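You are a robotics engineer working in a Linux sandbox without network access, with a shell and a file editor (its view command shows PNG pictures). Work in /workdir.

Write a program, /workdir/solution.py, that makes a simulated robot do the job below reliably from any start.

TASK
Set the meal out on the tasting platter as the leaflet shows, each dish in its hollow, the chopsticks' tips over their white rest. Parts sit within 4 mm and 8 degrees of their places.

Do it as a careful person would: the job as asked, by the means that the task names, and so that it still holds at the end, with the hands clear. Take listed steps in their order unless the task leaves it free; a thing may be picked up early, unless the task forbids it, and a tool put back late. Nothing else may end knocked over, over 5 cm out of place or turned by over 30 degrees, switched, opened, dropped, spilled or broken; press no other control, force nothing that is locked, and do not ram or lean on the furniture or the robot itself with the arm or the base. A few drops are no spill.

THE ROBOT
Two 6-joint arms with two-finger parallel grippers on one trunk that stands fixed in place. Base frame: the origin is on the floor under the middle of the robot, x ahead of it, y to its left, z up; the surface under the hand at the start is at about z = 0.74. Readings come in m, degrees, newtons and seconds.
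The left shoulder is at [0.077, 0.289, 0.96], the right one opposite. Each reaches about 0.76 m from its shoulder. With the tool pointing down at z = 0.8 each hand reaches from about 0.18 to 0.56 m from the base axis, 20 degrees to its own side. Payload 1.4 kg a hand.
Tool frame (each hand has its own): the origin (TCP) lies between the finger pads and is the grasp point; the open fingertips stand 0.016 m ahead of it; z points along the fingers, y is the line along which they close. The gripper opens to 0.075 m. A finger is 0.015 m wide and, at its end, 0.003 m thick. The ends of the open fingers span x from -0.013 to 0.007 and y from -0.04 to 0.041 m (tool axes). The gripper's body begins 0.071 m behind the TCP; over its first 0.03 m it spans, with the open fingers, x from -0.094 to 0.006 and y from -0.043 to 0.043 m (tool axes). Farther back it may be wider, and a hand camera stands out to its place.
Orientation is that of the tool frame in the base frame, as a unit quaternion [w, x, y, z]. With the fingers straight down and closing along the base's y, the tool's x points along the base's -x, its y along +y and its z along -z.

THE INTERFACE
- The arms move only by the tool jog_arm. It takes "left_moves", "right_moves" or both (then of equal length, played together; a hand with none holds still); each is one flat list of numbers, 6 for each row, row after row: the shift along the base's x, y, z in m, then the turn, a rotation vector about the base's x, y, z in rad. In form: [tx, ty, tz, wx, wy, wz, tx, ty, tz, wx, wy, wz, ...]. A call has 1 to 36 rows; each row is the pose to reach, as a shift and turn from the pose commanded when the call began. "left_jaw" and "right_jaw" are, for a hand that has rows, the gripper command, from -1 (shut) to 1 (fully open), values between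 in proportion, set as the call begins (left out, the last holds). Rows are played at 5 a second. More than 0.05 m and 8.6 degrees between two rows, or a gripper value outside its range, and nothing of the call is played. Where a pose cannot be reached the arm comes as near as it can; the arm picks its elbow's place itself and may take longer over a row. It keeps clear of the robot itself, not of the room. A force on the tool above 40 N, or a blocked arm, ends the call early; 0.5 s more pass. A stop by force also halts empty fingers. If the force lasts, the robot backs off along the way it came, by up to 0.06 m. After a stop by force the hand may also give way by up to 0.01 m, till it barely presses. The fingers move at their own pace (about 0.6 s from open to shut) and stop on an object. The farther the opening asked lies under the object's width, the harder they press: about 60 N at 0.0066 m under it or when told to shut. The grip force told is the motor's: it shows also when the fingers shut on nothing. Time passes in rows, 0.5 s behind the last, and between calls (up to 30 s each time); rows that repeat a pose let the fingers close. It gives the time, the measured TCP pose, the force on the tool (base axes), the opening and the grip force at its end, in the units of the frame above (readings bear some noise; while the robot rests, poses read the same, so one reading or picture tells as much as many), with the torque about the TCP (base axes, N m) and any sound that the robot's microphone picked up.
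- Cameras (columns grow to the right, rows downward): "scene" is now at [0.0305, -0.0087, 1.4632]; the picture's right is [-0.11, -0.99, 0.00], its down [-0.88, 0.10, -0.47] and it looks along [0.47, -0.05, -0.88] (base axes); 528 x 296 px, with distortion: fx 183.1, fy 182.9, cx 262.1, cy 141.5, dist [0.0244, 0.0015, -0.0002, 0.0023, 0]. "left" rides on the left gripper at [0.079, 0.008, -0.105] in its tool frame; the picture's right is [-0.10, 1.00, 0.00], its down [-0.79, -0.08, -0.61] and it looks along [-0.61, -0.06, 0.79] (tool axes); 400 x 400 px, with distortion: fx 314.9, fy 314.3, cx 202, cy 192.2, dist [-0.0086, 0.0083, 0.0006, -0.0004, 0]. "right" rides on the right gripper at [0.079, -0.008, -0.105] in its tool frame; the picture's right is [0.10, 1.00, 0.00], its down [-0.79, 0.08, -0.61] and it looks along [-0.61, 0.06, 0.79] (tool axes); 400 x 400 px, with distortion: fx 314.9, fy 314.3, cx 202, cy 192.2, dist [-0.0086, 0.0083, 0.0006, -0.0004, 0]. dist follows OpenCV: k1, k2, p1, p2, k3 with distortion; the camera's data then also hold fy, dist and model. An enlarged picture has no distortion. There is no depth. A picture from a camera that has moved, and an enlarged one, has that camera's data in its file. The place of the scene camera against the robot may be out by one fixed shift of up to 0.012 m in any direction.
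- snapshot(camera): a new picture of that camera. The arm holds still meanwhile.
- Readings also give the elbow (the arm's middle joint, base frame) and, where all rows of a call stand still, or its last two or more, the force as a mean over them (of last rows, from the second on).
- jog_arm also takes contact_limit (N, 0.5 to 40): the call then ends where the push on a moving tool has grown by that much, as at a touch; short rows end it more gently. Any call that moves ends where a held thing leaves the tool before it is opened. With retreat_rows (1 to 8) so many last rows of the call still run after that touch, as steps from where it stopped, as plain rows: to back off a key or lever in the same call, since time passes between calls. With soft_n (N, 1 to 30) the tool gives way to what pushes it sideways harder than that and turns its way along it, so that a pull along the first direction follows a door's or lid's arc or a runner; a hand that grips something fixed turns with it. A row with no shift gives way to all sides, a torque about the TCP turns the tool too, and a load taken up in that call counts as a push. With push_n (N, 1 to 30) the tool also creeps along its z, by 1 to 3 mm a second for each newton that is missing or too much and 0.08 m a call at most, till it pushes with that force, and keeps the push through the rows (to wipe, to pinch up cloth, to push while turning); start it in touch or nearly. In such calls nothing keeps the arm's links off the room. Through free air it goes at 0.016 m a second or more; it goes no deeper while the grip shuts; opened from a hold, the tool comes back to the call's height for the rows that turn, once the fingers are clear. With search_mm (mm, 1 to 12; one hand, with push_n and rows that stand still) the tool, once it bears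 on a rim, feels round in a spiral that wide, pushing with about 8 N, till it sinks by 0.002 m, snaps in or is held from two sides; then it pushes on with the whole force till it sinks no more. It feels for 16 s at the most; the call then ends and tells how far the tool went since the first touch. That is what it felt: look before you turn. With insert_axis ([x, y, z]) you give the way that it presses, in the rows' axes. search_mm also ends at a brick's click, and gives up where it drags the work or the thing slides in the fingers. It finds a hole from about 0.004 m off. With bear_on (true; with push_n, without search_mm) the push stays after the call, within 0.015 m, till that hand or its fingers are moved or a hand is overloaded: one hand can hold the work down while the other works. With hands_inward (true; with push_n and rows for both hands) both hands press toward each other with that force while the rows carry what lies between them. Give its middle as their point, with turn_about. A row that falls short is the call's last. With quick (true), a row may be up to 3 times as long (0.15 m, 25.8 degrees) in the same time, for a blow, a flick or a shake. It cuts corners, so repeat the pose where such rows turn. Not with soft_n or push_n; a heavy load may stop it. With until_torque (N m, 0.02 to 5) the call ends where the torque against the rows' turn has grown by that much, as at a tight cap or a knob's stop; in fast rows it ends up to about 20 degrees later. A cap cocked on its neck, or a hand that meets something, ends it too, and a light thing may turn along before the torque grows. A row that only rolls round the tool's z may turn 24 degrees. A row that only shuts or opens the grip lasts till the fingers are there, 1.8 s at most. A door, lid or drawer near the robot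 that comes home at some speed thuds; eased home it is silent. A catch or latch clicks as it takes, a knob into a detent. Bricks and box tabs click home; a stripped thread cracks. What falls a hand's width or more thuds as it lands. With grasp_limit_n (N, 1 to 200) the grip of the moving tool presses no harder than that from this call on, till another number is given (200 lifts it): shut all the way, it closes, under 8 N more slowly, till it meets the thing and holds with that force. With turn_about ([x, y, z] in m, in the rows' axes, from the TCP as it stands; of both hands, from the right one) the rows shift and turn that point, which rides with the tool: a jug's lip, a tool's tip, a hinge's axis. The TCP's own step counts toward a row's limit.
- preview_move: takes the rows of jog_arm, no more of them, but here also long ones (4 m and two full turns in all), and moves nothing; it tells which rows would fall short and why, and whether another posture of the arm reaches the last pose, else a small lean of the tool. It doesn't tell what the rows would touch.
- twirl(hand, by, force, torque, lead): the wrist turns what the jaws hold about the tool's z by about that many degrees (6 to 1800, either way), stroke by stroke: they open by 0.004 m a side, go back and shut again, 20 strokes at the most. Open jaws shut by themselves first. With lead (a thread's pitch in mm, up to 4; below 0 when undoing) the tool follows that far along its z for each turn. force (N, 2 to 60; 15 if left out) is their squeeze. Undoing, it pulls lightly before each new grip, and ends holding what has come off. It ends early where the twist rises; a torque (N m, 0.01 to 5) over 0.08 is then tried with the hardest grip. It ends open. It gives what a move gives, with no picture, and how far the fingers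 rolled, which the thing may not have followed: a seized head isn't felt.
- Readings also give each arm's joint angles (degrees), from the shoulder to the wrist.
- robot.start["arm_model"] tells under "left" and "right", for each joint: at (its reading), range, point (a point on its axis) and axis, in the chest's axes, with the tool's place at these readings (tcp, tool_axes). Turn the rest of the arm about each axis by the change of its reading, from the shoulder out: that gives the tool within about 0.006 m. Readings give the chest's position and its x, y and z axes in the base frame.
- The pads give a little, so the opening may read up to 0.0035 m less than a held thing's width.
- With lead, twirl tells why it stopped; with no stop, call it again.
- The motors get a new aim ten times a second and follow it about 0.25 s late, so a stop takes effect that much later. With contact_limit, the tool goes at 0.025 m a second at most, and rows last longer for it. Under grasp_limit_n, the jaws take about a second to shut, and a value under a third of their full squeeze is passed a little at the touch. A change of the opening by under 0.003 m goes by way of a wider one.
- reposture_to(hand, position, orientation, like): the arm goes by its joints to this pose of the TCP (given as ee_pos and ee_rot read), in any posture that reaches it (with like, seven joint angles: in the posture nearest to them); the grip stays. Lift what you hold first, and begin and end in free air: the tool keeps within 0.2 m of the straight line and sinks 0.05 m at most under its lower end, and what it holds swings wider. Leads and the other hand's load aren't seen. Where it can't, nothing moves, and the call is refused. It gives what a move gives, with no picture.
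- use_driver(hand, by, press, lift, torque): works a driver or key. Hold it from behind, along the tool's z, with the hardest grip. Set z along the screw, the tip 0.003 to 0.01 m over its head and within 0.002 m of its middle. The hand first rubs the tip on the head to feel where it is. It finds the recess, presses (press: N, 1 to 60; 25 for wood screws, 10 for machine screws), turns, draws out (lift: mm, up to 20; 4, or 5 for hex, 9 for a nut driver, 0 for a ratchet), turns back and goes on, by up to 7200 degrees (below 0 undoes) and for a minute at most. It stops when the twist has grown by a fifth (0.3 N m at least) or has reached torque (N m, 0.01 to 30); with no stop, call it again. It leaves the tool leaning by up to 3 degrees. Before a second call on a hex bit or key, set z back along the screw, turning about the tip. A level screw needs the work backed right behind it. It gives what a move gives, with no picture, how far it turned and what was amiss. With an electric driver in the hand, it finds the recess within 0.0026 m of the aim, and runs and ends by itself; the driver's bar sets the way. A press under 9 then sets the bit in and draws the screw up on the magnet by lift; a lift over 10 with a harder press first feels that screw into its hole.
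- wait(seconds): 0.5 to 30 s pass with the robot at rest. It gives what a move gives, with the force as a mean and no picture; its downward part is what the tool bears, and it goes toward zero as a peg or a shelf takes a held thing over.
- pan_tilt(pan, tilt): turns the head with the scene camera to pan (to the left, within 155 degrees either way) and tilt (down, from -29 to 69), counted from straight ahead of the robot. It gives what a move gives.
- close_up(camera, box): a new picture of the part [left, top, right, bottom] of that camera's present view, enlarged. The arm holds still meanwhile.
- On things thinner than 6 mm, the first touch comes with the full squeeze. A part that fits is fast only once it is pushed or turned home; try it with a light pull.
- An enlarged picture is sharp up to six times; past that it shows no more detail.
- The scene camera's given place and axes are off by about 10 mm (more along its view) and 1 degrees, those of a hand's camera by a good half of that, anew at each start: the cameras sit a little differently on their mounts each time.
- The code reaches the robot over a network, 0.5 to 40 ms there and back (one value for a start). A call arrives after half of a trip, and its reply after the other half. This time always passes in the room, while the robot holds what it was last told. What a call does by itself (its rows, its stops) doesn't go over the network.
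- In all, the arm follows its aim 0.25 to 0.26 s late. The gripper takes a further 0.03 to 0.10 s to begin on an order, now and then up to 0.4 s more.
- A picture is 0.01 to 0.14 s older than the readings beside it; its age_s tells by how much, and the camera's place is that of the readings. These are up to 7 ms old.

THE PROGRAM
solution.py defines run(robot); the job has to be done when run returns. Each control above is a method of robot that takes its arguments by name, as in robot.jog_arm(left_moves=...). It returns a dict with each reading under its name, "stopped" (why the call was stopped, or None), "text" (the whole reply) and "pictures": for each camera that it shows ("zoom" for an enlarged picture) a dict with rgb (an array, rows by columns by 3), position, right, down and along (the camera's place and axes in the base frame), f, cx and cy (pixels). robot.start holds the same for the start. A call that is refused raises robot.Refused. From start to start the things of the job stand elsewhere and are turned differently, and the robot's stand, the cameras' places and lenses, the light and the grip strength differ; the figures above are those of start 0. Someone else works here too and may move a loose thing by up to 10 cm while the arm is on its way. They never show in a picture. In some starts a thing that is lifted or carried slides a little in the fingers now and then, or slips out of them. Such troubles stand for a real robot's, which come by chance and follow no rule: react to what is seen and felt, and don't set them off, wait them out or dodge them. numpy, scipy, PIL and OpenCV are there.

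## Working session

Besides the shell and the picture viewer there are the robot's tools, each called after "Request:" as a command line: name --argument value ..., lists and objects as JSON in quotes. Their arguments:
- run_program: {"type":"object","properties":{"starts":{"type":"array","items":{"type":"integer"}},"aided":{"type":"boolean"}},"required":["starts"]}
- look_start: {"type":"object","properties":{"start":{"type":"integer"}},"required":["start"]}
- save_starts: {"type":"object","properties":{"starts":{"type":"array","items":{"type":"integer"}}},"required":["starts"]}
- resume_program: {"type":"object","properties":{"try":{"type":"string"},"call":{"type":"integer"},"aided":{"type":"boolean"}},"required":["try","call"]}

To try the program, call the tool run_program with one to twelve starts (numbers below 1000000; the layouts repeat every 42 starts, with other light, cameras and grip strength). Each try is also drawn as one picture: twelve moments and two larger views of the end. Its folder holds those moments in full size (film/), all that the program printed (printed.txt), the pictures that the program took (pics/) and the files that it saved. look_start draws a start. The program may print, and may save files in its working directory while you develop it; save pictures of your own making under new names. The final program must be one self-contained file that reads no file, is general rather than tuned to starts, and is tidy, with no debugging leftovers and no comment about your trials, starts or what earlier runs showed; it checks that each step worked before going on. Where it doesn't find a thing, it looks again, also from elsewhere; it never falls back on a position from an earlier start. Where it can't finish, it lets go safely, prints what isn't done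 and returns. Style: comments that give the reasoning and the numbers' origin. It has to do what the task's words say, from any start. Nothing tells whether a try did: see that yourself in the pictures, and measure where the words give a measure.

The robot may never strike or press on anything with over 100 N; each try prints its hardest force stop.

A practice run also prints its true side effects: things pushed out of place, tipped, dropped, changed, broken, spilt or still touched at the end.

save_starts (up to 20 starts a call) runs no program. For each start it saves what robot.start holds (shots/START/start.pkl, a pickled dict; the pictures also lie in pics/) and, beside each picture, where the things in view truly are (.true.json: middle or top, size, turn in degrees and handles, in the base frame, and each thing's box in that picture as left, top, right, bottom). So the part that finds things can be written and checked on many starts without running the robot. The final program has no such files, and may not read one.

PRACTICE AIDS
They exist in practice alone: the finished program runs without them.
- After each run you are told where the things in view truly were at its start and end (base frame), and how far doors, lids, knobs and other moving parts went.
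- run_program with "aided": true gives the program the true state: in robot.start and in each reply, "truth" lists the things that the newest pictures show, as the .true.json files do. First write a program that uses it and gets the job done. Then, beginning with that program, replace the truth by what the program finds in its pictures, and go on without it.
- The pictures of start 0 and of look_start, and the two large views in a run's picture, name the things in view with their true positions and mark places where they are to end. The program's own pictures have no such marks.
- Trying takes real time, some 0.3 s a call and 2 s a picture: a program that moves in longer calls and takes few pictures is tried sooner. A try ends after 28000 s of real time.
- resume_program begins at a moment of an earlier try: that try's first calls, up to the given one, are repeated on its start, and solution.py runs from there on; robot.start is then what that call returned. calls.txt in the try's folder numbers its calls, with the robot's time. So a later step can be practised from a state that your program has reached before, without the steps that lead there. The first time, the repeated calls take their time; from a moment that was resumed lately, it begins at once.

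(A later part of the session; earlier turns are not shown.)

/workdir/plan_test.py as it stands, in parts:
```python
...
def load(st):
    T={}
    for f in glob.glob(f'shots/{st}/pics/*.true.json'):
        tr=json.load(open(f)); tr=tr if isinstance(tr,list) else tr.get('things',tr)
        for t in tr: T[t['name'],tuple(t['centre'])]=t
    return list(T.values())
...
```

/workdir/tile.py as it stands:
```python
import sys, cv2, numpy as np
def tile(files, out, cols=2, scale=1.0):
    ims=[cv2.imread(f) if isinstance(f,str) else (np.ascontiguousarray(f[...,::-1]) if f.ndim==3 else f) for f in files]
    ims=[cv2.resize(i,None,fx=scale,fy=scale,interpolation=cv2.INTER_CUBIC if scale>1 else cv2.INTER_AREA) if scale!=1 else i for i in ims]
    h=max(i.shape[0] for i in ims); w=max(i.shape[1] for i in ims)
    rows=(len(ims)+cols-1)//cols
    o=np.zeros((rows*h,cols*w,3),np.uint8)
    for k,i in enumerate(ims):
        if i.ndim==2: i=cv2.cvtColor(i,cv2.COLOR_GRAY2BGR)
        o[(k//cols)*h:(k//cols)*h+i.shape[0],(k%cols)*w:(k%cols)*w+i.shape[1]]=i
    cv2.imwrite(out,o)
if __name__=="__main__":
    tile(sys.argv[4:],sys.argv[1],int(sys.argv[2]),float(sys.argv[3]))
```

```bash
cd /workdir && cat runs/010_start1/log.txt | cut -c1-150
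```

```text
calibrated left 9 6
calibrated right 8 6
--- sauce pot 2.455 right
   truth-guess [0. 0. 0.] yaw 0.0 tilt 0
   truth-guess [0. 0. 0.] yaw 0.0 tilt 0
at grasp [-0.37 -0.06 -0.29]
grip 0.054 9.0
   truth-guess [-1.1  -2.64  1.97] yaw 1.017 tilt 0
   platter True 0.591 75
   truth-guess [-3.14  1.16 -1.3 ] yaw 1.103 tilt 0
over [-2.21  0.57  4.96]
   platter False 0.536 59
   truth-guess [-0.08 -0.79 -0.45] yaw 1.198 tilt 1
over [-0.42 -1.12  6.8 ]
down [1.07 0.1  1.46]
   platter True 0.743 81
   truth-guess [1.18 0.05 1.5 ] yaw 0.296 tilt 0
put [0.04 1.17 1.5 ] 0.0
--- lasagne 2.704 left
   truth-guess [0. 0. 0.] yaw 0.0 tilt 0
   truth-guess [0. 0. 0.] yaw 0.0 tilt 0
at grasp [-0.15  0.17  1.32]
grip 0.054 10.0
   truth-guess [-1.65 -0.16 -0.91] yaw 0.049 tilt 2
   platter True 0.878 43
   truth-guess [1.6  1.32 0.68] yaw 0.326 tilt 1
over [-2.55  1.76  6.02]
   platter True 0.843 43
   truth-guess [ 0.22 -0.18  0.08] yaw 0.419 tilt 1
over [-1.6   0.38  7.19]
   platter True 0.843 43
   truth-guess [-0.33  0.09  0.38] yaw 0.373 tilt 0
over [-1.21  0.14  6.91]
down [ 1.33 -0.88  3.06]
down again [ 1.91 -1.09  2.34]
   truth-guess [ 2.48 -1.4   3.  ] yaw 0.29 tilt 0
put [1.6  2.36 3.  ] 0.29
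--- lasagne 0.106 left
   platter False 0.0 0
   truth-guess [0. 0. 0.] yaw 0.0 tilt 0
   truth-guess [0. 0. 0.] yaw 0.0 tilt 0
at grasp [ 4.39 -1.48  2.97]
at grasp [ 1.73 -0.79  1.04]
grip 0.054 12.3
   platter True 0.875 42
   truth-guess [2.23 0.68 1.28] yaw 0.237 tilt 0
   platter True 0.875 42
   truth-guess [ 0.5  -0.63  0.7 ] yaw 0.237 tilt 0
over [ 0.36 -0.18  7.29]
down [-0.14 -0.15  2.83]
down again [-0.74  0.01  1.41]
   platter True 0.97 64
   truth-guess [-0.68  0.67  3.  ] yaw -0.643 tilt 0
put [-0.74 -0.66  3.  ] 0.625
--- lasagne 0.015 left
   platter True 0.896 60
   truth-guess [0. 0. 0.] yaw 0.0 tilt 0
   truth-guess [0. 0. 0.] yaw 0.0 tilt 0
at grasp [-0.19 -0.17  0.36]
grip 0.054 11.5
   platter True 0.865 45
   truth-guess [ 0.8   0.28 -0.5 ] yaw 0.017 tilt 0
   platter True 0.891 41
   truth-guess [-0.69 -0.31  0.23] yaw 0.14 tilt 0
over [-1.16 -0.13  5.88]
down [-1.   -0.21  1.63]
down again [-0.89 -0.26  1.41]
   platter True 0.929 65
   truth-guess [-0.77  2.71  3.  ] yaw 0.397 tilt 0
put [-2.77 -0.57  3.  ] 0.406
--- lasagne 0.016 left
   platter True 0.937 59
   truth-guess [0. 0. 0.] yaw 0.0 tilt 0
   platter True 0.932 41
   truth-guess [0. 0. 0.] yaw 0.0 tilt 0
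at grasp [ 1.14 -0.19  1.59]
grip 0.054 12.2
   platter True 1.0 45
   truth-guess [ 1.21  0.58 -0.47] yaw 0.033 tilt 0
   platter True 0.886 39
   truth-guess [-0.63 -0.65  0.49] yaw 0.115 tilt 0
over [ 0.84 -0.05  6.85]
down [-0.59  0.29  1.74]
down again [-0.67  0.36  1.72]
   platter False 0.828 53
   truth-guess [-0.82 -0.27  3.  ] yaw -0.579 tilt 0
put [ 0.2  -0.84  3.  ] 0.579
--- lasagne 0.029 left
   platter True 0.917 66
   truth-guess [0. 0. 0.] yaw 0.0 tilt 0
   truth-guess [0. 0. 0.] yaw 0.0 tilt 0
at grasp [-0.34  0.45 -0.69]
grip 0.054 11.7
   platter True 0.882 45
   truth-guess [ 0.1  -0.66  0.04] yaw -0.096 tilt 0
   platter True 0.851 40
   truth-guess [-0.29 -0.3  -0.14] yaw 0.513 tilt 0
over [-4.04  0.13  6.04]
   platter True 1.0 44
   truth-guess [ 0.4   0.8  -1.03] yaw 0.389 tilt 0
over [-2.    1.01  4.9 ]
   platter True 0.978 45
   truth-guess [0.27 0.67 0.34] yaw 0.34 tilt 0
over [-0.9  -1.12  7.03]
down [ 0.36 -1.21  1.91]
down again [ 0.58 -1.13  1.75]
   platter True 0.93 66
   truth-guess [-0.85 -1.26  3.  ] yaw 0.433 tilt 0
put [ 1.18 -0.96  3.  ] 0.441
--- cookie 0.672 right
   truth-guess [0. 0. 0.] yaw 0.0 tilt 0
   truth-guess [0. 0. 0.] yaw 0.0 tilt 0
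at grasp [ 0.81 -0.69  0.11]
grip 0.056 13.8
   truth-guess [-0.59 -0.75  0.88] yaw -0.006 tilt 1
   platter True 0.839 99
   truth-guess [ 0.15  0.24 -0.53] yaw -0.755 tilt 1
over [0.28 0.73 8.68]
down [0.47 0.74 2.93]
down again [0.59 0.7  2.5 ]
   platter True 0.965 110
   truth-guess [-0.33  1.02  3.  ] yaw -0.569 tilt 0
put [-1.03 -0.28  3.  ] 0.0
--- cookie 0.672 right
   platter True 0.983 115
   truth-guess [0. 0. 0.] yaw -0.569 tilt 0
   platter True 0.925 98
   truth-guess [0. 0. 0.] yaw -0.569 tilt 0
at grasp [-1.18 -0.83 -2.03]
grip 0.056 13.4
   platter True 0.811 99
   truth-guess [-0.12 -0.32  0.15] yaw -0.564 tilt 1
   platter True 0.897 105
   truth-guess [ 0.35 -0.23  0.12] yaw -0.518 tilt 0
over [-1.11 -0.43  7.68]
down [0.08 0.25 3.2 ]
down again [0.12 0.24 2.75]
   platter True 0.792 95
   truth-guess [ 0.33  0.14 -0.52] yaw -0.551 tilt 1
over [ 0.73  0.49 10.7 ]
down [0.46 0.39 2.23]
down again [0.24 0.4  1.34]
   platter True 0.991 108
   truth-guess [ 0.63 -0.    3.  ] yaw -0.589 tilt 0
put [0.05 0.63 3.  ] 0.0
--- cookie 0.672 right
   platter True 0.983 117
   truth-guess [0. 0. 0.] yaw -0.589 tilt 0
   platter True 0.946 106
   truth-guess [0. 0. 0.] yaw -0.589 tilt 0
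at grasp [-0.11  0.24 -0.57]
grip 0.056 13.1
   platter True 0.884 107
   truth-guess [ 0.08 -0.43  0.62] yaw -0.566 tilt 1
   platter True 0.906 106
   truth-guess [ 0.4  -0.22  0.15] yaw -0.566 tilt 0
over [-1.56 -1.    4.53]
   platter True 0.839 99
   truth-guess [-0.29 -0.18 -0.66] yaw -0.534 tilt 0
over [-0.2  -0.39  7.75]
down [ 0.04 -0.29  2.87]
down again [ 0.16 -0.23  2.56]
   platter True 0.889 104
   truth-guess [-0.1   0.46  0.1 ] yaw -0.517 tilt 0
over [-1.26 -0.44  5.59]
down [-0.67 -0.01  2.9 ]
down again [-0.67 -0.04  2.29]
   platter True 0.982 110
   truth-guess [-0.37  0.    3.  ] yaw -0.587 tilt 0
put [-0.02 -0.38  3.  ] 0.0
--- cookie 0.672 right
   platter True 1.0 112
   truth-guess [0. 0. 0.] yaw -0.587 tilt 0
   platter True 0.919 91
   truth-guess [0. 0. 0.] yaw -0.587 tilt 0
at grasp [-0.33 -0.24 -0.94]
grip 0.056 12.9
   platter True 0.896 112
   truth-guess [-0.21 -0.97  0.  ] yaw -0.604 tilt 1
   platter True 0.917 111
   truth-guess [ 0.64  0.52 -0.41] yaw -0.562 tilt 1
over [-1.09 -0.84  6.68]
down [ 0.16 -0.36  2.98]
down again [ 0.23 -0.39  2.63]
   platter True 0.824 98
   truth-guess [ 0.04 -0.51 -0.11] yaw -0.621 tilt 1
over [-0.07 -0.5   7.56]
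down [ 0.7  -0.22  2.97]
down again [ 0.74 -0.1   2.4 ]
   platter True 0.972 105
   truth-guess [ 0.61 -0.01  3.  ] yaw -0.596 tilt 0
put [0.06 0.62 3.  ] 0.0
--- cookie 0.672 right
   platter True 1.0 120
   truth-guess [0. 0. 0.] yaw -0.596 tilt 0
   platter True 0.921 93
   truth-guess [0. 0. 0.] yaw -0.596 tilt 0
at grasp [-0.41  0.45 -1.85]
grip 0.056 11.7
   platter True 0.89 105
   truth-guess [ 0.79 -0.4   1.18] yaw -1.568 tilt 1
   platter True 0.881 104
   truth-guess [ 0.18  0.55 -1.  ] yaw -1.463 tilt 0
over [-1.36 -0.66  5.42]
down [1.07 0.67 2.58]
down again [1.1  0.58 2.28]
   platter True 0.982 111
   truth-guess [ 0.62 -0.01  3.  ] yaw -0.591 tilt 0
put [0.06 0.61 3.  ] 0.0
--- summer roll 2.636 right
   truth-guess [0. 0. 0.] yaw 0.0 tilt 0
   truth-guess [0. 0. 0.] yaw 0.0 tilt 0
at grasp [-2.22 -0.28 -3.8 ]
at grasp [-0.14 -0.2  -1.5 ]
grip 0.042 7.5
   truth-guess [ 0.16 -1.32 -0.61] yaw 0.957 tilt 1
   platter True 0.75 105
   truth-guess [-0.3  -0.6   0.72] yaw 0.698 tilt 1
over [ 0.47 -0.37  9.32]
down [-0.01  0.    3.04]
down again [ 0.14 -0.09  2.8 ]
   platter True 0.734 102
   truth-guess [-0.46  0.33 -0.37] yaw 0.39 tilt 0
over [-0.52 -0.23  6.29]
down [-0.83 -0.41  2.65]
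down again [-0.56 -0.32  2.25]
   platter True 0.745 152
   truth-guess [-0.64 -0.29  3.  ] yaw 0.413 tilt 0
put [ 0.23 -0.66  3.  ] 0.417
--- summer roll 1.205 left
   platter True 0.658 100
   truth-guess [0. 0. 0.] yaw 0.0 tilt 0
   platter True 0.675 79
   truth-guess [0. 0. 0.] yaw 0.0 tilt 0
at grasp [ 1.11 -0.79 -0.61]
grip 0.042 9.8
   platter True 0.643 72
   truth-guess [ 0.01 -0.58 -0.97] yaw 1.019 tilt 0
   platter True 0.682 75
   truth-guess [-0.1  -0.76 -0.99] yaw 0.241 tilt 1
over [-0.79  0.34  8.29]
down [ 0.49 -0.38  1.23]
   platter True 0.723 107
   truth-guess [ 0.29 -0.44  3.  ] yaw 0.28 tilt 0
put [0.5  0.23 3.  ] 0.245
--- summer roll 1.317 left
   platter True 0.638 90
   truth-guess [0. 0. 0.] yaw 0.0 tilt 0
   platter True 0.673 74
   truth-guess [0. 0. 0.] yaw 0.0 tilt 0
at grasp [-1.02  0.24 -3.47]
at grasp [ 0.37 -0.56 -0.55]
grip 0.041 12.8
   platter True 0.691 85
   truth-guess [-1.15 -0.22 -1.08] yaw -0.053 tilt 0
   platter True 0.673 70
   truth-guess [ 0.6   0.61 -0.86] yaw 0.14 tilt 1
over [-1.04  1.17  4.07]
down [1.31 0.16 2.62]
down again [1.06 0.28 0.84]
   platter True 0.641 98
   truth-guess [ 1.25 -0.51  3.  ] yaw 0.22 tilt 0
put [0.65 1.19 3.  ] 0.191
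--- summer roll 1.344 left
   platter False 0.046 7
   truth-guess [0. 0. 0.] yaw 0.0 tilt 0
   platter True 0.709 73
   truth-guess [0. 0. 0.] yaw 0.0 tilt 0
at grasp [ 0.12 -0.29  0.65]
grip 0.042 12.4
   platter True 0.721 88
   truth-guess [-0.88  0.32  0.35] yaw -0.055 tilt 0
   platter True 0.739 82
   truth-guess [0.2  0.43 0.3 ] yaw 0.091 tilt 0
over [-1.63  1.39  5.45]
   platter True 0.737 84
   truth-guess [ 0.66 -0.08 -0.18] yaw -0.565 tilt 0
over [-1.03  1.18  5.03]
down [ 0.92 -0.22  0.92]
   platter True 0.698 104
   truth-guess [ 1.24 -0.54  3.  ] yaw 0.192 tilt 0
put [0.65 1.19 3.  ] 0.191
--- summer roll 1.343 left
   platter True 0.674 93
   truth-guess [0. 0. 0.] yaw 0.0 tilt 0
   platter True 0.744 90
   truth-guess [0. 0. 0.] yaw 0.0 tilt 0
at grasp [ 1.48 -1.12  3.51]
at grasp [-0.21 -0.2  -1.38]
grip 0.042 12.9
   platter True 0.748 86
   truth-guess [ 0.22  0.49 -0.34] yaw -0.865 tilt 1
   platter True 0.745 79
   truth-guess [-0.71  0.2  -0.06] yaw -0.8 tilt 1
over [-0.12  0.49  8.98]
down [ 1.29 -0.3   1.93]
down again [ 1.31 -0.3   1.69]
   platter True 0.711 106
   truth-guess [ 1.24 -0.55  3.  ] yaw -0.809 tilt 0
put [0.65 1.19 3.  ] 0.81
--- nori sushi 0.149 left
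   platter True 0.977 43
   truth-guess [0. 0. 0.] yaw 0.0 tilt 0
   truth-guess [0. 0. 0.] yaw 0.0 tilt 0
at grasp [-0.19 -0.41 -0.01]
grip 0.037 7.9
   truth-guess [ 1.15 -0.47 -0.29] yaw -0.01 tilt 0
   platter True 0.795 89
   truth-guess [-0.52  0.58  0.1 ] yaw -0.592 tilt 0
over [0.17 0.21 8.08]
down [-0.41  0.4   2.7 ]
down again [-0.52  0.42  2.44]
   platter True 0.848 117
   truth-guess [-1.08  0.8   2.5 ] yaw 0.198 tilt 0
put [-0.89 -1.01  2.5 ] 0.0
--- nori sushi 0.15 left
   platter True 0.824 117
   truth-guess [0. 0. 0.] yaw 0.198 tilt 0
   platter True 0.734 69
   truth-guess [0. 0. 0.] yaw 0.198 tilt 0
at grasp [ 0.26 -0.31  0.69]
grip 0.037 14.3
   platter True 0.825 94
   truth-guess [ 1.61 -0.84  0.59] yaw 0.187 tilt 0
   platter True 0.804 82
   truth-guess [-0.24 -0.01  0.46] yaw 0.184 tilt 0
over [-2.65  0.27  6.98]
   platter True 0.8 84
   truth-guess [-0.35  0.17 -0.73] yaw -0.503 tilt 0
over [ 0.65 -0.52  8.43]
down [ 0.73 -0.53  1.57]
down again [ 0.72 -0.49  1.27]
   platter True 0.77 104
   truth-guess [ 0.92 -0.2   2.5 ] yaw -0.803 tilt 0
put [0.27 0.92 2.5 ] 0.0
--- nori sushi 0.316 left
   truth-guess [0. 0. 0.] yaw 0.0 tilt 0
   truth-guess [0. 0. 0.] yaw 0.0 tilt 0
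at grasp [-0.04 -0.45  0.75]
grip 0.037 14.8
   truth-guess [ 2.05 -2.06  0.72] yaw -0.049 tilt 0
   platter True 0.776 66
   truth-guess [ 2.87  0.07 -0.16] yaw 0.102 tilt 1
over [-1.11 -0.19  6.58]
down [-1.1   0.1   3.12]
down again [-1.21  0.15  1.27]
   platter True 0.952 80
   truth-guess [-0.09  0.25  2.5 ] yaw -0.799 tilt 0
put [-0.25 -0.06  2.5 ] 0.0
--- cucumber sushi 0.154 left
   truth-guess [0. 0. 0.] yaw 0.0 tilt 0
   truth-guess [0. 0. 0.] yaw 0.0 tilt 0
at grasp [-0.63  0.18  0.56]
grip 0.036 15.0
   truth-guess [ 0.59 -1.04  0.58] yaw -0.012 tilt 0
   platter True 0.656 61
   truth-guess [ 0.72  1.36 -1.57] yaw 0.268 tilt 1
over [-0.05  0.48  7.17]
down [ 0.17 -0.39  2.4 ]
down again [ 0.11 -0.27  2.  ]
   platter True 0.793 96
   truth-guess [-0.6   0.41  2.5 ] yaw 0.211 tilt 0
put [-0.46 -0.56  2.5 ] 0.0
--- cucumber sushi 1.151 left
   platter False 0.51 77
   truth-guess [0. 0. 0.] yaw 0.0 tilt 0
   platter True 0.783 65
   truth-guess [0. 0. 0.] yaw 0.0 tilt 0
at grasp [-0.24  0.05 -0.36]
grip 0.037 13.5
   platter False 0.797 63
   truth-guess [-2.17  0.14 -0.35] yaw -0.092 tilt 0
   platter True 0.625 35
   truth-guess [0.52 1.55 1.56] yaw -0.734 tilt 1
over [0.7  0.43 8.5 ]
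down [-0.04 -0.79  2.02]
down again [ 0.55 -0.43  1.86]
   platter False 1.0 44
   truth-guess [ 0.46 -0.15  2.5 ] yaw -0.776 tilt 0
put [0.19 0.45 2.5 ] 0.0
--- sesame sushi 0.149 left
   platter False 0.824 42
   truth-guess [0. 0. 0.] yaw 0.0 tilt 0
   truth-guess [0. 0. 0.] yaw 0.0 tilt 0
at grasp [-0.04 -0.21 -0.19]
grip 0.037 14.7
   truth-guess [ 0.53 -1.15  0.14] yaw 0.007 tilt 0
   platter True 0.824 56
   truth-guess [1.46 0.37 0.88] yaw 0.341 tilt 0
over [ 0.44 -0.42  7.93]
down [ 0.25 -0.6   2.05]
down again [ 0.35 -0.56  1.84]
   platter True 0.854 70
   truth-guess [-0.1  -0.99  2.5 ] yaw 0.227 tilt 0
put [ 0.98 -0.18  2.5 ] 0.0
--- sesame sushi 0.82 left
   truth-guess [0. 0. 0.] yaw 0.0 tilt 0
   truth-guess [0. 0. 0.] yaw 0.0 tilt 0
at grasp [ 0.73  0.35 -0.87]
grip 0.037 7.9
   truth-guess [ 0.32 -0.68 -0.19] yaw -0.017 tilt 1
   truth-guess [ 0.38  0.53 -0.36] yaw 0.163 tilt 0
over [-0.5   1.42  7.  ]
down [ 1.53 -0.02  2.87]
down again [ 1.41 -0.47  2.52]
   truth-guess [ 0.33 -0.02 -0.77] yaw 0.173 tilt 0
over [ 0.82 -0.15  9.29]
down [ 1.28 -0.45  2.62]
down again [ 1.27 -0.63  2.05]
   truth-guess [ 1.42 -0.38  2.5 ] yaw 0.228 tilt 0
put [0.49 1.39 2.5 ] 0.0
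--- sesame sushi 0.206 left
   platter True 0.984 60
   truth-guess [0. 0. 0.] yaw 0.228 tilt 0
   truth-guess [0. 0. 0.] yaw 0.228 tilt 0
at grasp [ 1.11 -1.04  2.05]
grip 0.037 15.1
   platter False 0.795 35
   truth-guess [ 0.37 -0.37  1.22] yaw 0.355 tilt 0
   truth-guess [-0.18  0.49 -0.26] yaw 0.32 tilt 0
over [-0.08 -0.09  7.38]
down [-0.44  0.17  1.64]
down again [ 0.09 -0.26  2.01]
   platter False 1.0 48
   truth-guess [-0.58  0.62  2.5 ] yaw 0.231 tilt 0
put [-0.67 -0.52  2.5 ] 0.0
--- white rest 0.632 left
   truth-guess [0. 0. 0.] yaw 0.0 tilt 0
   truth-guess [0. 0. 0.] yaw 0.0 tilt 0
at grasp [ 0.65 -1.02  1.36]
grip 0.016 16.4
   truth-guess [ 0.42 -0.46  0.37] yaw -0.945 tilt 1
   truth-guess [ 0.96 -0.4   0.21] yaw 0.08 tilt 0
over [ 0.09 -0.39  7.83]
down [ 0.01 -0.4   2.68]
down again [-0.01 -0.34  2.28]
   platter False 0.978 44
   truth-guess [-0.45  0.46  3.  ] yaw -0.769 tilt 0
put [-0.49 -0.41  3.  ] 0.769
--- white rest 0.696 left
   platter False 0.981 52
   truth-guess [0. 0. 0.] yaw 0.0 tilt 0
   truth-guess [0. 0. 0.] yaw 0.0 tilt 0
at grasp [ 0.66 -0.57  1.24]
grip 0.016 15.8
   platter False 0.932 41
   truth-guess [-0.1  -0.01  0.02] yaw -0.005 tilt 0
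   platter True 0.936 44
   truth-guess [-0.23  0.06  0.61] yaw 0.301 tilt 0
over [-0.51  1.09  7.42]
down [0.36 0.41 2.16]
down again [0.33 0.31 1.83]
   platter False 0.978 44
   truth-guess [0.55 0.46 3.  ] yaw 0.231 tilt 0
put [-0.41  0.58  3.  ] 0.231
--- white rest 0.698 left
   platter False 1.0 53
   truth-guess [0. 0. 0.] yaw 0.0 tilt 0
   truth-guess [0. 0. 0.] yaw 0.0 tilt 0
at grasp [ 0.03 -0.3  -0.91]
grip 0.016 15.7
   platter False 0.911 41
   truth-guess [0.06 0.25 0.1 ] yaw 0.032 tilt 0
   platter False 0.956 43
   truth-guess [0.15 0.59 0.15] yaw 0.131 tilt 0
over [-0.   -0.07  7.62]
down [0.35 0.01 2.43]
down again [ 0.36 -0.09  2.13]
   platter False 1.0 48
   truth-guess [-0.45 -0.54  3.  ] yaw 0.231 tilt 0
put [ 0.5  -0.49  3.  ] 0.231
--- white rest 0.698 left
   platter False 1.0 48
   truth-guess [0. 0. 0.] yaw 0.0 tilt 0
   truth-guess [0. 0. 0.] yaw 0.0 tilt 0
at grasp [-0.54 -0.27 -0.73]
grip 0.016 11.8
   platter False 0.978 44
   truth-guess [ 0.6   0.71 -0.18] yaw 0.269 tilt 0
   platter True 0.936 44
   truth-guess [ 0.6  -0.25  1.47] yaw 0.184 tilt 1
over [-1.64  1.02  6.89]
   truth-guess [-0.04 -0.33 -0.4 ] yaw 0.148 tilt 0
over [-0.36 -0.12  8.4 ]
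down [ 0.03 -0.44  2.56]
down again [-0.04 -0.4   2.11]
   platter False 1.0 43
   truth-guess [-1.45  0.46  3.  ] yaw -0.77 tilt 0
put [-0.58 -1.41  3.  ] 0.77
--- white rest 0.697 left
   platter False 1.0 53
   truth-guess [0. 0. 0.] yaw 0.0 tilt 0
   truth-guess [0. 0. 0.] yaw 0.0 tilt 0
at grasp [-0.49 -0.11  0.22]
grip 0.016 8.0
   platter False 0.976 40
   truth-guess [ 1.19  0.47 -0.01] yaw 0.034 tilt 0
   platter False 0.886 39
   truth-guess [-1.15  0.12  0.28] yaw 0.443 tilt 1
over [-0.17  0.26  7.82]
down [0.17 0.13 1.89]
down again [0.24 0.01 1.81]
   platter False 1.0 45
   truth-guess [0.55 0.46 3.  ] yaw 0.23 tilt 0
put [-0.41  0.58  3.  ] 0.23
--- chopstick 0.411 left
   truth-guess [0. 0. 0.] yaw 0.0 tilt 0
   truth-guess [0. 0. 0.] yaw 0.0 tilt 0
at grasp [ 0.39 -0.26  0.23]
grip 0.006 13.6
   platter False 0.907 39
   truth-guess [-0.37 -0.71 -0.26] yaw -1.032 tilt 1
   truth-guess [-0.04 -0.46  0.33] yaw -0.846 tilt 0
over [-0.61  0.7   6.6 ]
down [0.07 0.09 1.98]
down again [0.01 0.08 1.71]
   platter True 0.958 68
   truth-guess [0.2  0.11 3.  ] yaw -0.766 tilt 0
put [-0.08  0.21  3.  ] 0.76
--- chopstick 0.091 left
   platter False 1.0 56
   truth-guess [0. 0. 0.] yaw 0.0 tilt 0
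   truth-guess [0. 0. 0.] yaw 0.0 tilt 0
at grasp [-0.36  0.31  0.06]
grip 0.005 13.7
   truth-guess [ 1.12 -0.97  0.28] yaw 0.08 tilt 0
   truth-guess [-0.26 -0.37  1.06] yaw 0.465 tilt 1
over [-2.01  1.42  7.17]
   truth-guess [-1.19  0.26 -0.81] yaw 0.215 tilt 0
over [-0.55 -0.35  8.19]
down [-0.28 -0.7   2.84]
down again [ 0.11 -0.68  2.67]
   truth-guess [ 0.21  0.   -0.69] yaw 0.234 tilt 0
over [-0.57 -0.05  8.39]
down [-0.13 -0.47  2.15]
down again [-0.2  -0.44  1.87]
   platter True 0.972 69
   truth-guess [0.2  0.09 3.  ] yaw 0.245 tilt 0
put [-0.07  0.21  3.  ] 0.249
--- chopstick 0.089 left
   platter True 0.985 67
   truth-guess [0. 0. 0.] yaw 0.0 tilt 0
   truth-guess [0. 0. 0.] yaw 0.0 tilt 0
at grasp [0.76 0.22 0.06]
grip 0.006 14.1
   truth-guess [ 0.6  -1.02  0.18] yaw -0.105 tilt 0
   truth-guess [-0.69  0.86  0.29] yaw 0.125 tilt 0
over [-0.15  0.45  8.52]
down [-0.22  0.18  2.36]
down again [-0.22  0.24  1.85]
   platter True 0.933 70
   truth-guess [0.2  1.08 3.  ] yaw -0.748 tilt 0
put [-1.05  0.29  3.  ] 0.743
--- chopstick 0.091 left
   platter False 0.981 53
   truth-guess [0. 0. 0.] yaw 0.0 tilt 0
   truth-guess [0. 0. 0.] yaw 0.0 tilt 0
at grasp [-0.88  0.44 -0.06]
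grip 0.005 15.1
   truth-guess [ 0.03 -1.03  0.91] yaw -0.039 tilt 0
   truth-guess [-0.27 -0.33  0.35] yaw 0.042 tilt 1
over [-1.1   0.56  6.21]
down [-0.78  0.09  2.23]
down again [-0.73  0.13  1.92]
   platter True 0.972 70
   truth-guess [-1.8   0.06  3.  ] yaw 0.261 tilt 0
put [-0.2  -1.79  3.  ] 0.267
--- chopstick 0.089 left
   platter False 0.981 53
   truth-guess [0. 0. 0.] yaw 0.0 tilt 0
   truth-guess [0. 0. 0.] yaw 0.0 tilt 0
at grasp [-0.55  0.65 -0.35]
grip 0.006 14.9
   truth-guess [-0.23  0.38  0.68] yaw -0.052 tilt 2
   truth-guess [-0.46 -0.22  1.37] yaw 0.303 tilt 2
over [-0.34  0.04  7.6 ]
down [-0.4  -0.05  3.1 ]
down again [-0.47 -0.1   2.86]
   truth-guess [ 0.74  0.23 -0.78] yaw 0.403 tilt 1
over [-0.18  0.01  7.73]
down [-0.15  0.03  2.52]
down again [-0.11  0.01  2.01]
   platter True 0.959 70
   truth-guess [-0.8   1.05  3.  ] yaw 0.267 tilt 0
put [-1.11 -0.71  3.  ] 0.273
--- chopstick 0.094 left
   platter False 1.0 54
   truth-guess [0. 0. 0.] yaw 0.0 tilt 0
   truth-guess [0. 0. 0.] yaw 0.0 tilt 0
at grasp [-1.2   0.88 -0.66]
grip 0.006 14.4
   truth-guess [ 0.62 -0.28  0.12] yaw 0.112 tilt 0
   truth-guess [-0.36 -1.48  0.61] yaw -0.5 tilt 1
over [ 0.2  -0.68  7.77]
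down [ 0.1  -0.71  2.2 ]
down again [ 0.06 -0.77  1.71]
   platter True 0.955 84
   truth-guess [-0.71  0.07  3.  ] yaw 0.273 tilt 0
put [-0.12 -0.71  3.  ] 0.278
--- chopstick 0.1 left
   platter False 1.0 59
   truth-guess [0. 0. 0.] yaw 0.0 tilt 0
   truth-guess [0. 0. 0.] yaw 0.0 tilt 0
at grasp [-0.4  -0.25  0.43]
grip 0.005 12.8
   truth-guess [ 0.26 -0.43  0.2 ] yaw 0.116 tilt 2
   truth-guess [ 0.03 -0.05  0.88] yaw -0.744 tilt 3
over [-1.45  0.59  6.68]
down [ 0.03 -0.62  3.06]
down again [ 0.13 -0.7   2.7 ]
   truth-guess [-0.92 -0.26 -0.24] yaw -0.699 tilt 2
over [-2.24  0.87  7.25]
   truth-guess [ 0.83  0.72 -0.44] yaw -0.708 tilt 2
over [ 0.69 -0.65  9.96]
down [ 0.86 -0.87  2.61]
down again [ 0.81 -0.98  2.29]
   platter False 0.97 65
   truth-guess [0.29 0.06 3.  ] yaw 0.279 tilt 0
put [-0.04  0.29  3.  ] 0.279
--- chopstick 0.1 left
   platter False 0.984 60
   truth-guess [0. 0. 0.] yaw 0.0 tilt 0
   truth-guess [0. 0. 0.] yaw 0.0 tilt 0
at grasp [-1.37  0.35  0.21]
grip 0.005 14.8
   truth-guess [ 0.56 -1.45  1.41] yaw 0.278 tilt 0
   truth-guess [-0.64 -0.31  0.28] yaw -0.399 tilt 1
over [-0.35 -1.22  8.27]
down [-0.54 -0.74  2.86]
down again [-0.44 -0.88  2.64]
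   platter True 0.951 39
   truth-guess [ 0.21  0.41 -0.59] yaw -0.551 tilt 0
over [-0.23  0.28  7.81]
down [-0.52  0.51  2.17]
down again [-0.58  0.37  1.87]
   platter True 0.95 76
   truth-guess [-0.71  1.06  3.  ] yaw 0.279 tilt 0
put [-1.11 -0.62  3.  ] 0.282
--- chopstick 0.1 left
   platter False 1.0 58
   truth-guess [0. 0. 0.] yaw 0.0 tilt 0
   truth-guess [0. 0. 0.] yaw 0.0 tilt 0
at grasp [ 0.3  -0.66  0.47]
grip 0.006 13.5
   truth-guess [ 0.93 -0.38 -0.05] yaw 0.182 tilt 0
   truth-guess [0.32 0.51 0.89] yaw 0.295 tilt 1
over [-1.82  1.9   5.32]
   truth-guess [ 0.17 -1.33 -0.63] yaw 0.26 tilt 0
over [ 0.33 -0.84  8.  ]
down [-0.08 -0.47  2.  ]
down again [ 0.28 -0.9   1.59]
   platter True 0.958 68
   truth-guess [-1.71  0.06  3.  ] yaw 0.282 tilt 0
put [-0.19 -1.7   3.  ] 0.285
--- chopstick 0.099 left
   platter False 1.0 60
   truth-guess [0. 0. 0.] yaw 0.0 tilt 0
   truth-guess [0. 0. 0.] yaw 0.0 tilt 0
at grasp [-0.44 -0.07  0.44]
grip 0.006 10.8
   truth-guess [-0.51 -1.32  0.83] yaw -0.037 tilt 1
   truth-guess [ 0.69 -0.66  0.65] yaw 0.348 tilt 1
over [-2.39  0.99  4.96]
   platter True 0.93 40
   truth-guess [-0.46  1.18 -0.75] yaw 0.449 tilt 0
over [-2.42  1.44  6.22]
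   truth-guess [ 0.5  -0.58  0.09] yaw 0.326 tilt 0
over [-0.39 -0.65  8.23]
down [-0.27 -0.69  2.12]
down again [-0.04 -0.72  1.73]
   platter True 0.956 65
   truth-guess [-0.71  0.05  3.  ] yaw 0.285 tilt 0
put [-0.11 -0.71  3.  ] 0.287
   truth-guess [0. 0. 0.] yaw -0.803 tilt 0
   truth-guess [0. 0. 0.] yaw 0.211 tilt 0
   truth-guess [0. 0. 0.] yaw 0.231 tilt 0
   truth-guess [0. 0. 0.] yaw 0.227 tilt 0
   truth-guess [0. 0. 0.] yaw -0.799 tilt 0
   truth-guess [0. 0. 0.] yaw -0.776 tilt 0
   truth-guess [0. 0. 0.] yaw 0.0 tilt 0
   truth-guess [0. 0. 0.] yaw 0.296 tilt 0
   truth-guess [0. 0. 0.] yaw 0.0 tilt 0
   truth-guess [0. 0. 0.] yaw -0.591 tilt 0
   truth-guess [-2.  0.  0.] yaw 0.0 tilt 0
   truth-guess [0. 0. 0.] yaw 0.0 tilt 0
   truth-guess [-1.  0.  0.] yaw 0.0 tilt 0
```

View /workdir/runs/010_start1/film.png

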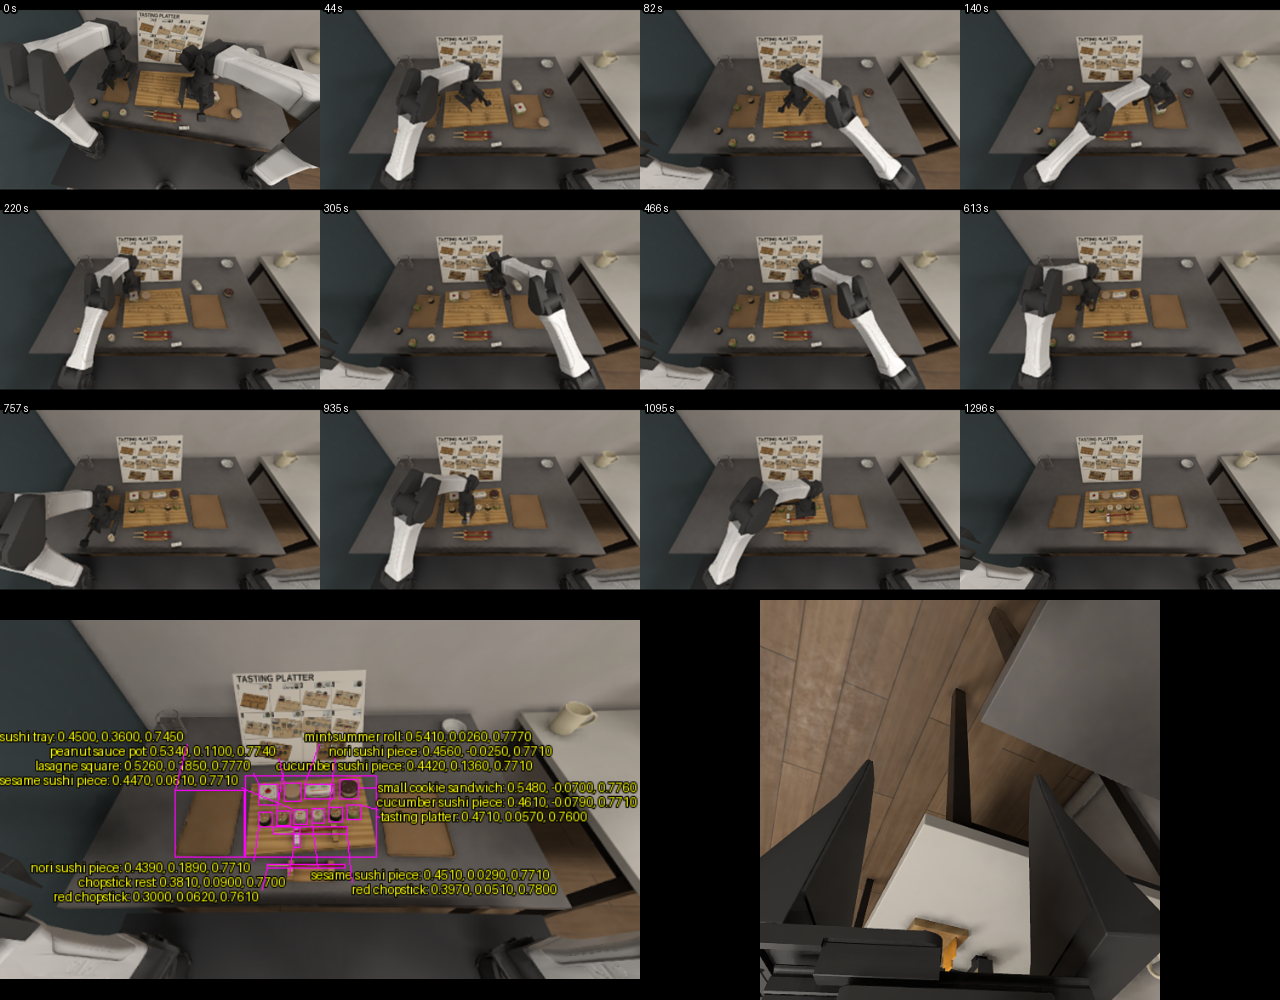

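```bash
cd /workdir && cat > v1.py <<'E'
import pickle,sys,numpy as np
from tile import tile
D=pickle.load(open('runs/010_start1/data.pkl','rb'))
print(len(D)); 
print([(i,d['tag'][:3],(d['kind'] or '')[:4]) for i,d in enumerate(D) if i<60])
f=[d for d in D if d['tag']=='final'][0]
tile([f['data']['rgb']],'my/a.png',1,2.4)
for t in f['truth']: print({k:t[k] for k in t if k not in('box','handles')})
E
python3 v1.py
```

```text
243
[(0, 'til', ''), (1, 'til', ''), (2, 'til', ''), (3, 'til', ''), (4, 'til', ''), (5, 'til', ''), (6, 'zoo', 'nori'), (7, 'zoo', 'cucu'), (8, 'zoo', 'sesa'), (9, 'zoo', 'sesa'), (10, 'zoo', 'nori'), (11, 'zoo', 'cucu'), (12, 'zoo', 'lasa'), (13, 'zoo', 'sauc'), (14, 'zoo', 'summ'), (15, 'zoo', 'cook'), (16, 'zoo', 'whit'), (17, 'zoo', 'chop'), (18, 'loc', 'sauc'), (19, 'loc', 'sauc'), (20, 'hel', 'sauc'), (21, 'hel', 'sauc'), (22, 'hel', 'sauc'), (23, 'loc', 'sauc'), (24, 'loc', 'lasa'), (25, 'loc', 'lasa'), (26, 'hel', 'lasa'), (27, 'hel', 'lasa'), (28, 'hel', 'lasa'), (29, 'hel', 'lasa'), (30, 'loc', 'lasa'), (31, 'loc', 'lasa'), (32, 'loc', 'lasa'), (33, 'hel', 'lasa'), (34, 'hel', 'lasa'), (35, 'loc', 'lasa'), (36, 'loc', 'lasa'), (37, 'loc', 'lasa'), (38, 'hel', 'lasa'), (39, 'hel', 'lasa'), (40, 'loc', 'lasa'), (41, 'loc', 'lasa'), (42, 'loc', 'lasa'), (43, 'hel', 'lasa'), (44, 'hel', 'lasa'), (45, 'loc', 'lasa'), (46, 'loc', 'lasa'), (47, 'loc', 'lasa'), (48, 'hel', 'lasa'), (49, 'hel', 'lasa'), (50, 'hel', 'lasa'), (51, 'hel', 'lasa'), (52, 'loc', 'lasa'), (53, 'loc', 'cook'), (54, 'loc', 'cook'), (55, 'hel', 'cook'), (56, 'hel', 'cook'), (57, 'loc', 'cook'), (58, 'loc', 'cook'), (59, 'loc', 'cook')]
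{'name': 'tasting platter', 'centre': [0.471, 0.057, 0.76], 'size': [0.37, 0.25, 0.041], 'yaw': -85.0, 'tilt': 0, 'foot_top_z': [0.74, 0.781]}
{'name': 'nori sushi piece', 'centre': [0.439, 0.189, 0.771], 'size': [0.038, 0.038, 0.025], 'yaw': -56.0, 'tilt': 0, 'foot_top_z': [0.759, 0.784]}
{'name': 'cucumber sushi piece', 'centre': [0.442, 0.136, 0.771], 'size': [0.038, 0.038, 0.025], 'yaw': -25.0, 'tilt': 0, 'foot_top_z': [0.759, 0.784]}
{'name': 'sesame sushi piece', 'centre': [0.451, 0.029, 0.771], 'size': [0.038, 0.038, 0.025], 'yaw': 5.0, 'tilt': 0, 'foot_top_z': [0.759, 0.784]}
{'name': 'sesame sushi piece', 'centre': [0.447, 0.081, 0.771], 'size': [0.038, 0.038, 0.025], 'yaw': -70.0, 'tilt': 0, 'foot_top_z': [0.759, 0.784]}
{'name': 'nori sushi piece', 'centre': [0.456, -0.025, 0.771], 'size': [0.038, 0.038, 0.025], 'yaw': -41.0, 'tilt': 0, 'foot_top_z': [0.759, 0.784]}
{'name': 'cucumber sushi piece', 'centre': [0.461, -0.079, 0.771], 'size': [0.038, 0.038, 0.025], 'yaw': -71.0, 'tilt': 0, 'foot_top_z': [0.759, 0.784]}
{'name': 'lasagne square', 'centre': [0.526, 0.185, 0.777], 'size': [0.054, 0.054, 0.036], 'yaw': -175.0, 'tilt': 0, 'foot_top_z': [0.759, 0.795]}
{'name': 'peanut sauce pot', 'centre': [0.534, 0.11, 0.774], 'size': [0.055, 0.055, 0.033], 'yaw': 20.0, 'tilt': 0, 'foot_top_z': [0.758, 0.791]}
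{'name': 'mint summer roll', 'centre': [0.541, 0.026, 0.777], 'size': [0.092, 0.042, 0.036], 'yaw': -86.0, 'tilt': 0, 'foot_top_z': [0.759, 0.795]}
{'name': 'small cookie sandwich', 'centre': [0.548, -0.07, 0.776], 'size': [0.057, 0.057, 0.034], 'yaw': 34.0, 'tilt': 0, 'foot_top_z': [0.759, 0.793]}
{'name': 'chopstick rest', 'centre': [0.381, 0.09, 0.77], 'size': [0.016, 0.052, 0.022], 'yaw': -85.0, 'tilt': 0, 'foot_top_z': [0.759, 0.781]}
{'name': 'red chopstick', 'centre': [0.397, 0.051, 0.78], 'size': [0.21, 0.006, 0.006], 'yaw': -85.0, 'tilt': 0, 'foot_top_z': [0.777, 0.783]}
{'name': 'red chopstick', 'centre': [0.3, 0.062, 0.761], 'size': [0.21, 0.006, 0.006], 'yaw': -90.0, 'tilt': 0, 'foot_top_z': [0.758, 0.764]}
{'name': 'sushi tray', 'centre': [0.45, 0.36, 0.745], 'size': [0.16, 0.23, 0.011], 'yaw': -90.0, 'tilt': 0, 'foot_top_z': [0.74, 0.751]}
```

View /workdir/my/a.png

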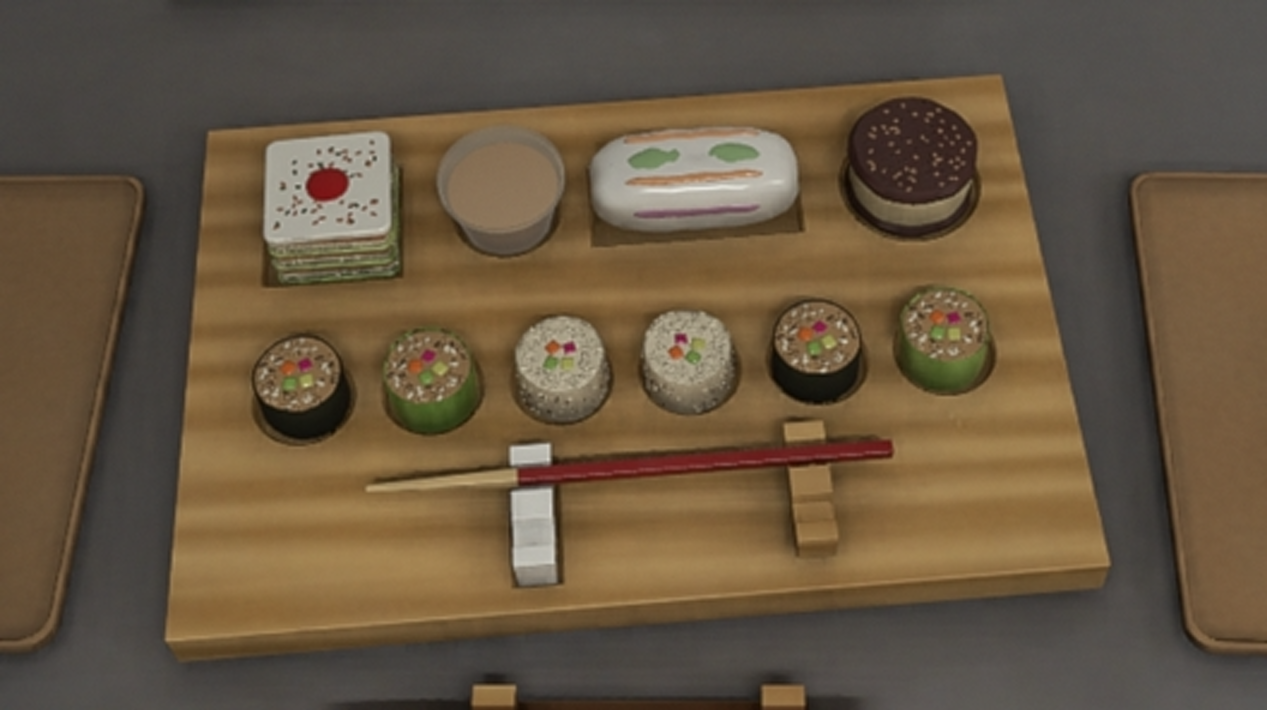

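```bash
cd /workdir && cat > v1.py <<'E'
import pickle,sys,numpy as np
from tile import tile
D=pickle.load(open('runs/010_start1/data.pkl','rb'))
k=None
for i,d in enumerate(D):
    if d['kind']!=k: k=d['kind']; print('\n',k,end=': ')
    print(i,d['tag'][0],end=' ')
tile([D[i]['data']['rgb'] for i in (18,19,20,21,22,23,24,25,26,27,29,30)],'my/a.png',4,1)
E
python3 v1.py
```

```text
0 t 1 t 2 t 3 t 4 t 5 t 
 nori sushi: 6 z 
 cucumber sushi: 7 z 
 sesame sushi: 8 z 9 z 
 nori sushi: 10 z 
 cucumber sushi: 11 z 
 lasagne: 12 z 
 sauce pot: 13 z 
 summer roll: 14 z 
 cookie: 15 z 
 white rest: 16 z 
 chopstick: 17 z 
 sauce pot: 18 l 19 l 20 h 21 h 22 h 23 l 
 lasagne: 24 l 25 l 26 h 27 h 28 h 29 h 30 l 31 l 32 l 33 h 34 h 35 l 36 l 37 l 38 h 39 h 40 l 41 l 42 l 43 h 44 h 45 l 46 l 47 l 48 h 49 h 50 h 51 h 52 l 
 cookie: 53 l 54 l 55 h 56 h 57 l 58 l 59 l 60 h 61 h 62 h 63 l 64 l 65 l 66 h 67 h 68 h 69 h 70 l 71 l 72 l 73 h 74 h 75 h 76 l 77 l 78 l 79 h 80 h 81 l 
 summer roll: 82 l 83 l 84 h 85 h 86 h 87 l 88 l 89 l 90 h 91 h 92 l 93 l 94 l 95 h 96 h 97 l 98 l 99 l 100 h 101 h 102 h 103 l 104 l 105 l 106 h 107 h 108 l 
 nori sushi: 109 l 110 l 111 h 112 h 113 l 114 l 115 l 116 h 117 h 118 h 119 l 120 l 121 l 122 h 123 h 124 l 
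 cucumber sushi: 125 l 126 l 127 h 128 h 129 l 130 l 131 l 132 h 133 h 134 l 
 sesame sushi: 135 l 136 l 137 h 138 h 139 l 140 l 141 l 142 h 143 h 144 h 145 l 146 l 147 l 148 h 149 h 150 l 
 white rest: 151 l 152 l 153 h 154 h 155 l 156 l 157 l 158 h 159 h 160 l 161 l 162 l 163 h 164 h 165 l 166 l 167 l 168 h 169 h 170 h 171 l 172 l 173 l 174 h 175 h 176 l 
 chopstick: 177 l 178 l 179 h 180 h 181 l 182 l 183 l 184 h 185 h 186 h 187 h 188 l 189 l 190 l 191 h 192 h 193 l 194 l 195 l 196 h 197 h 198 l 199 l 200 l 201 h 202 h 203 h 204 l 205 l 206 l 207 h 208 h 209 l 210 l 211 l 212 h 213 h 214 h 215 h 216 l 217 l 218 l 219 h 220 h 221 h 222 l 223 l 224 l 225 h 226 h 227 h 228 l 229 l 230 l 231 h 232 h 233 h 234 h 235 l 
 None: 236 t 237 t 238 t 239 t 240 t 241 t 242 f 
```

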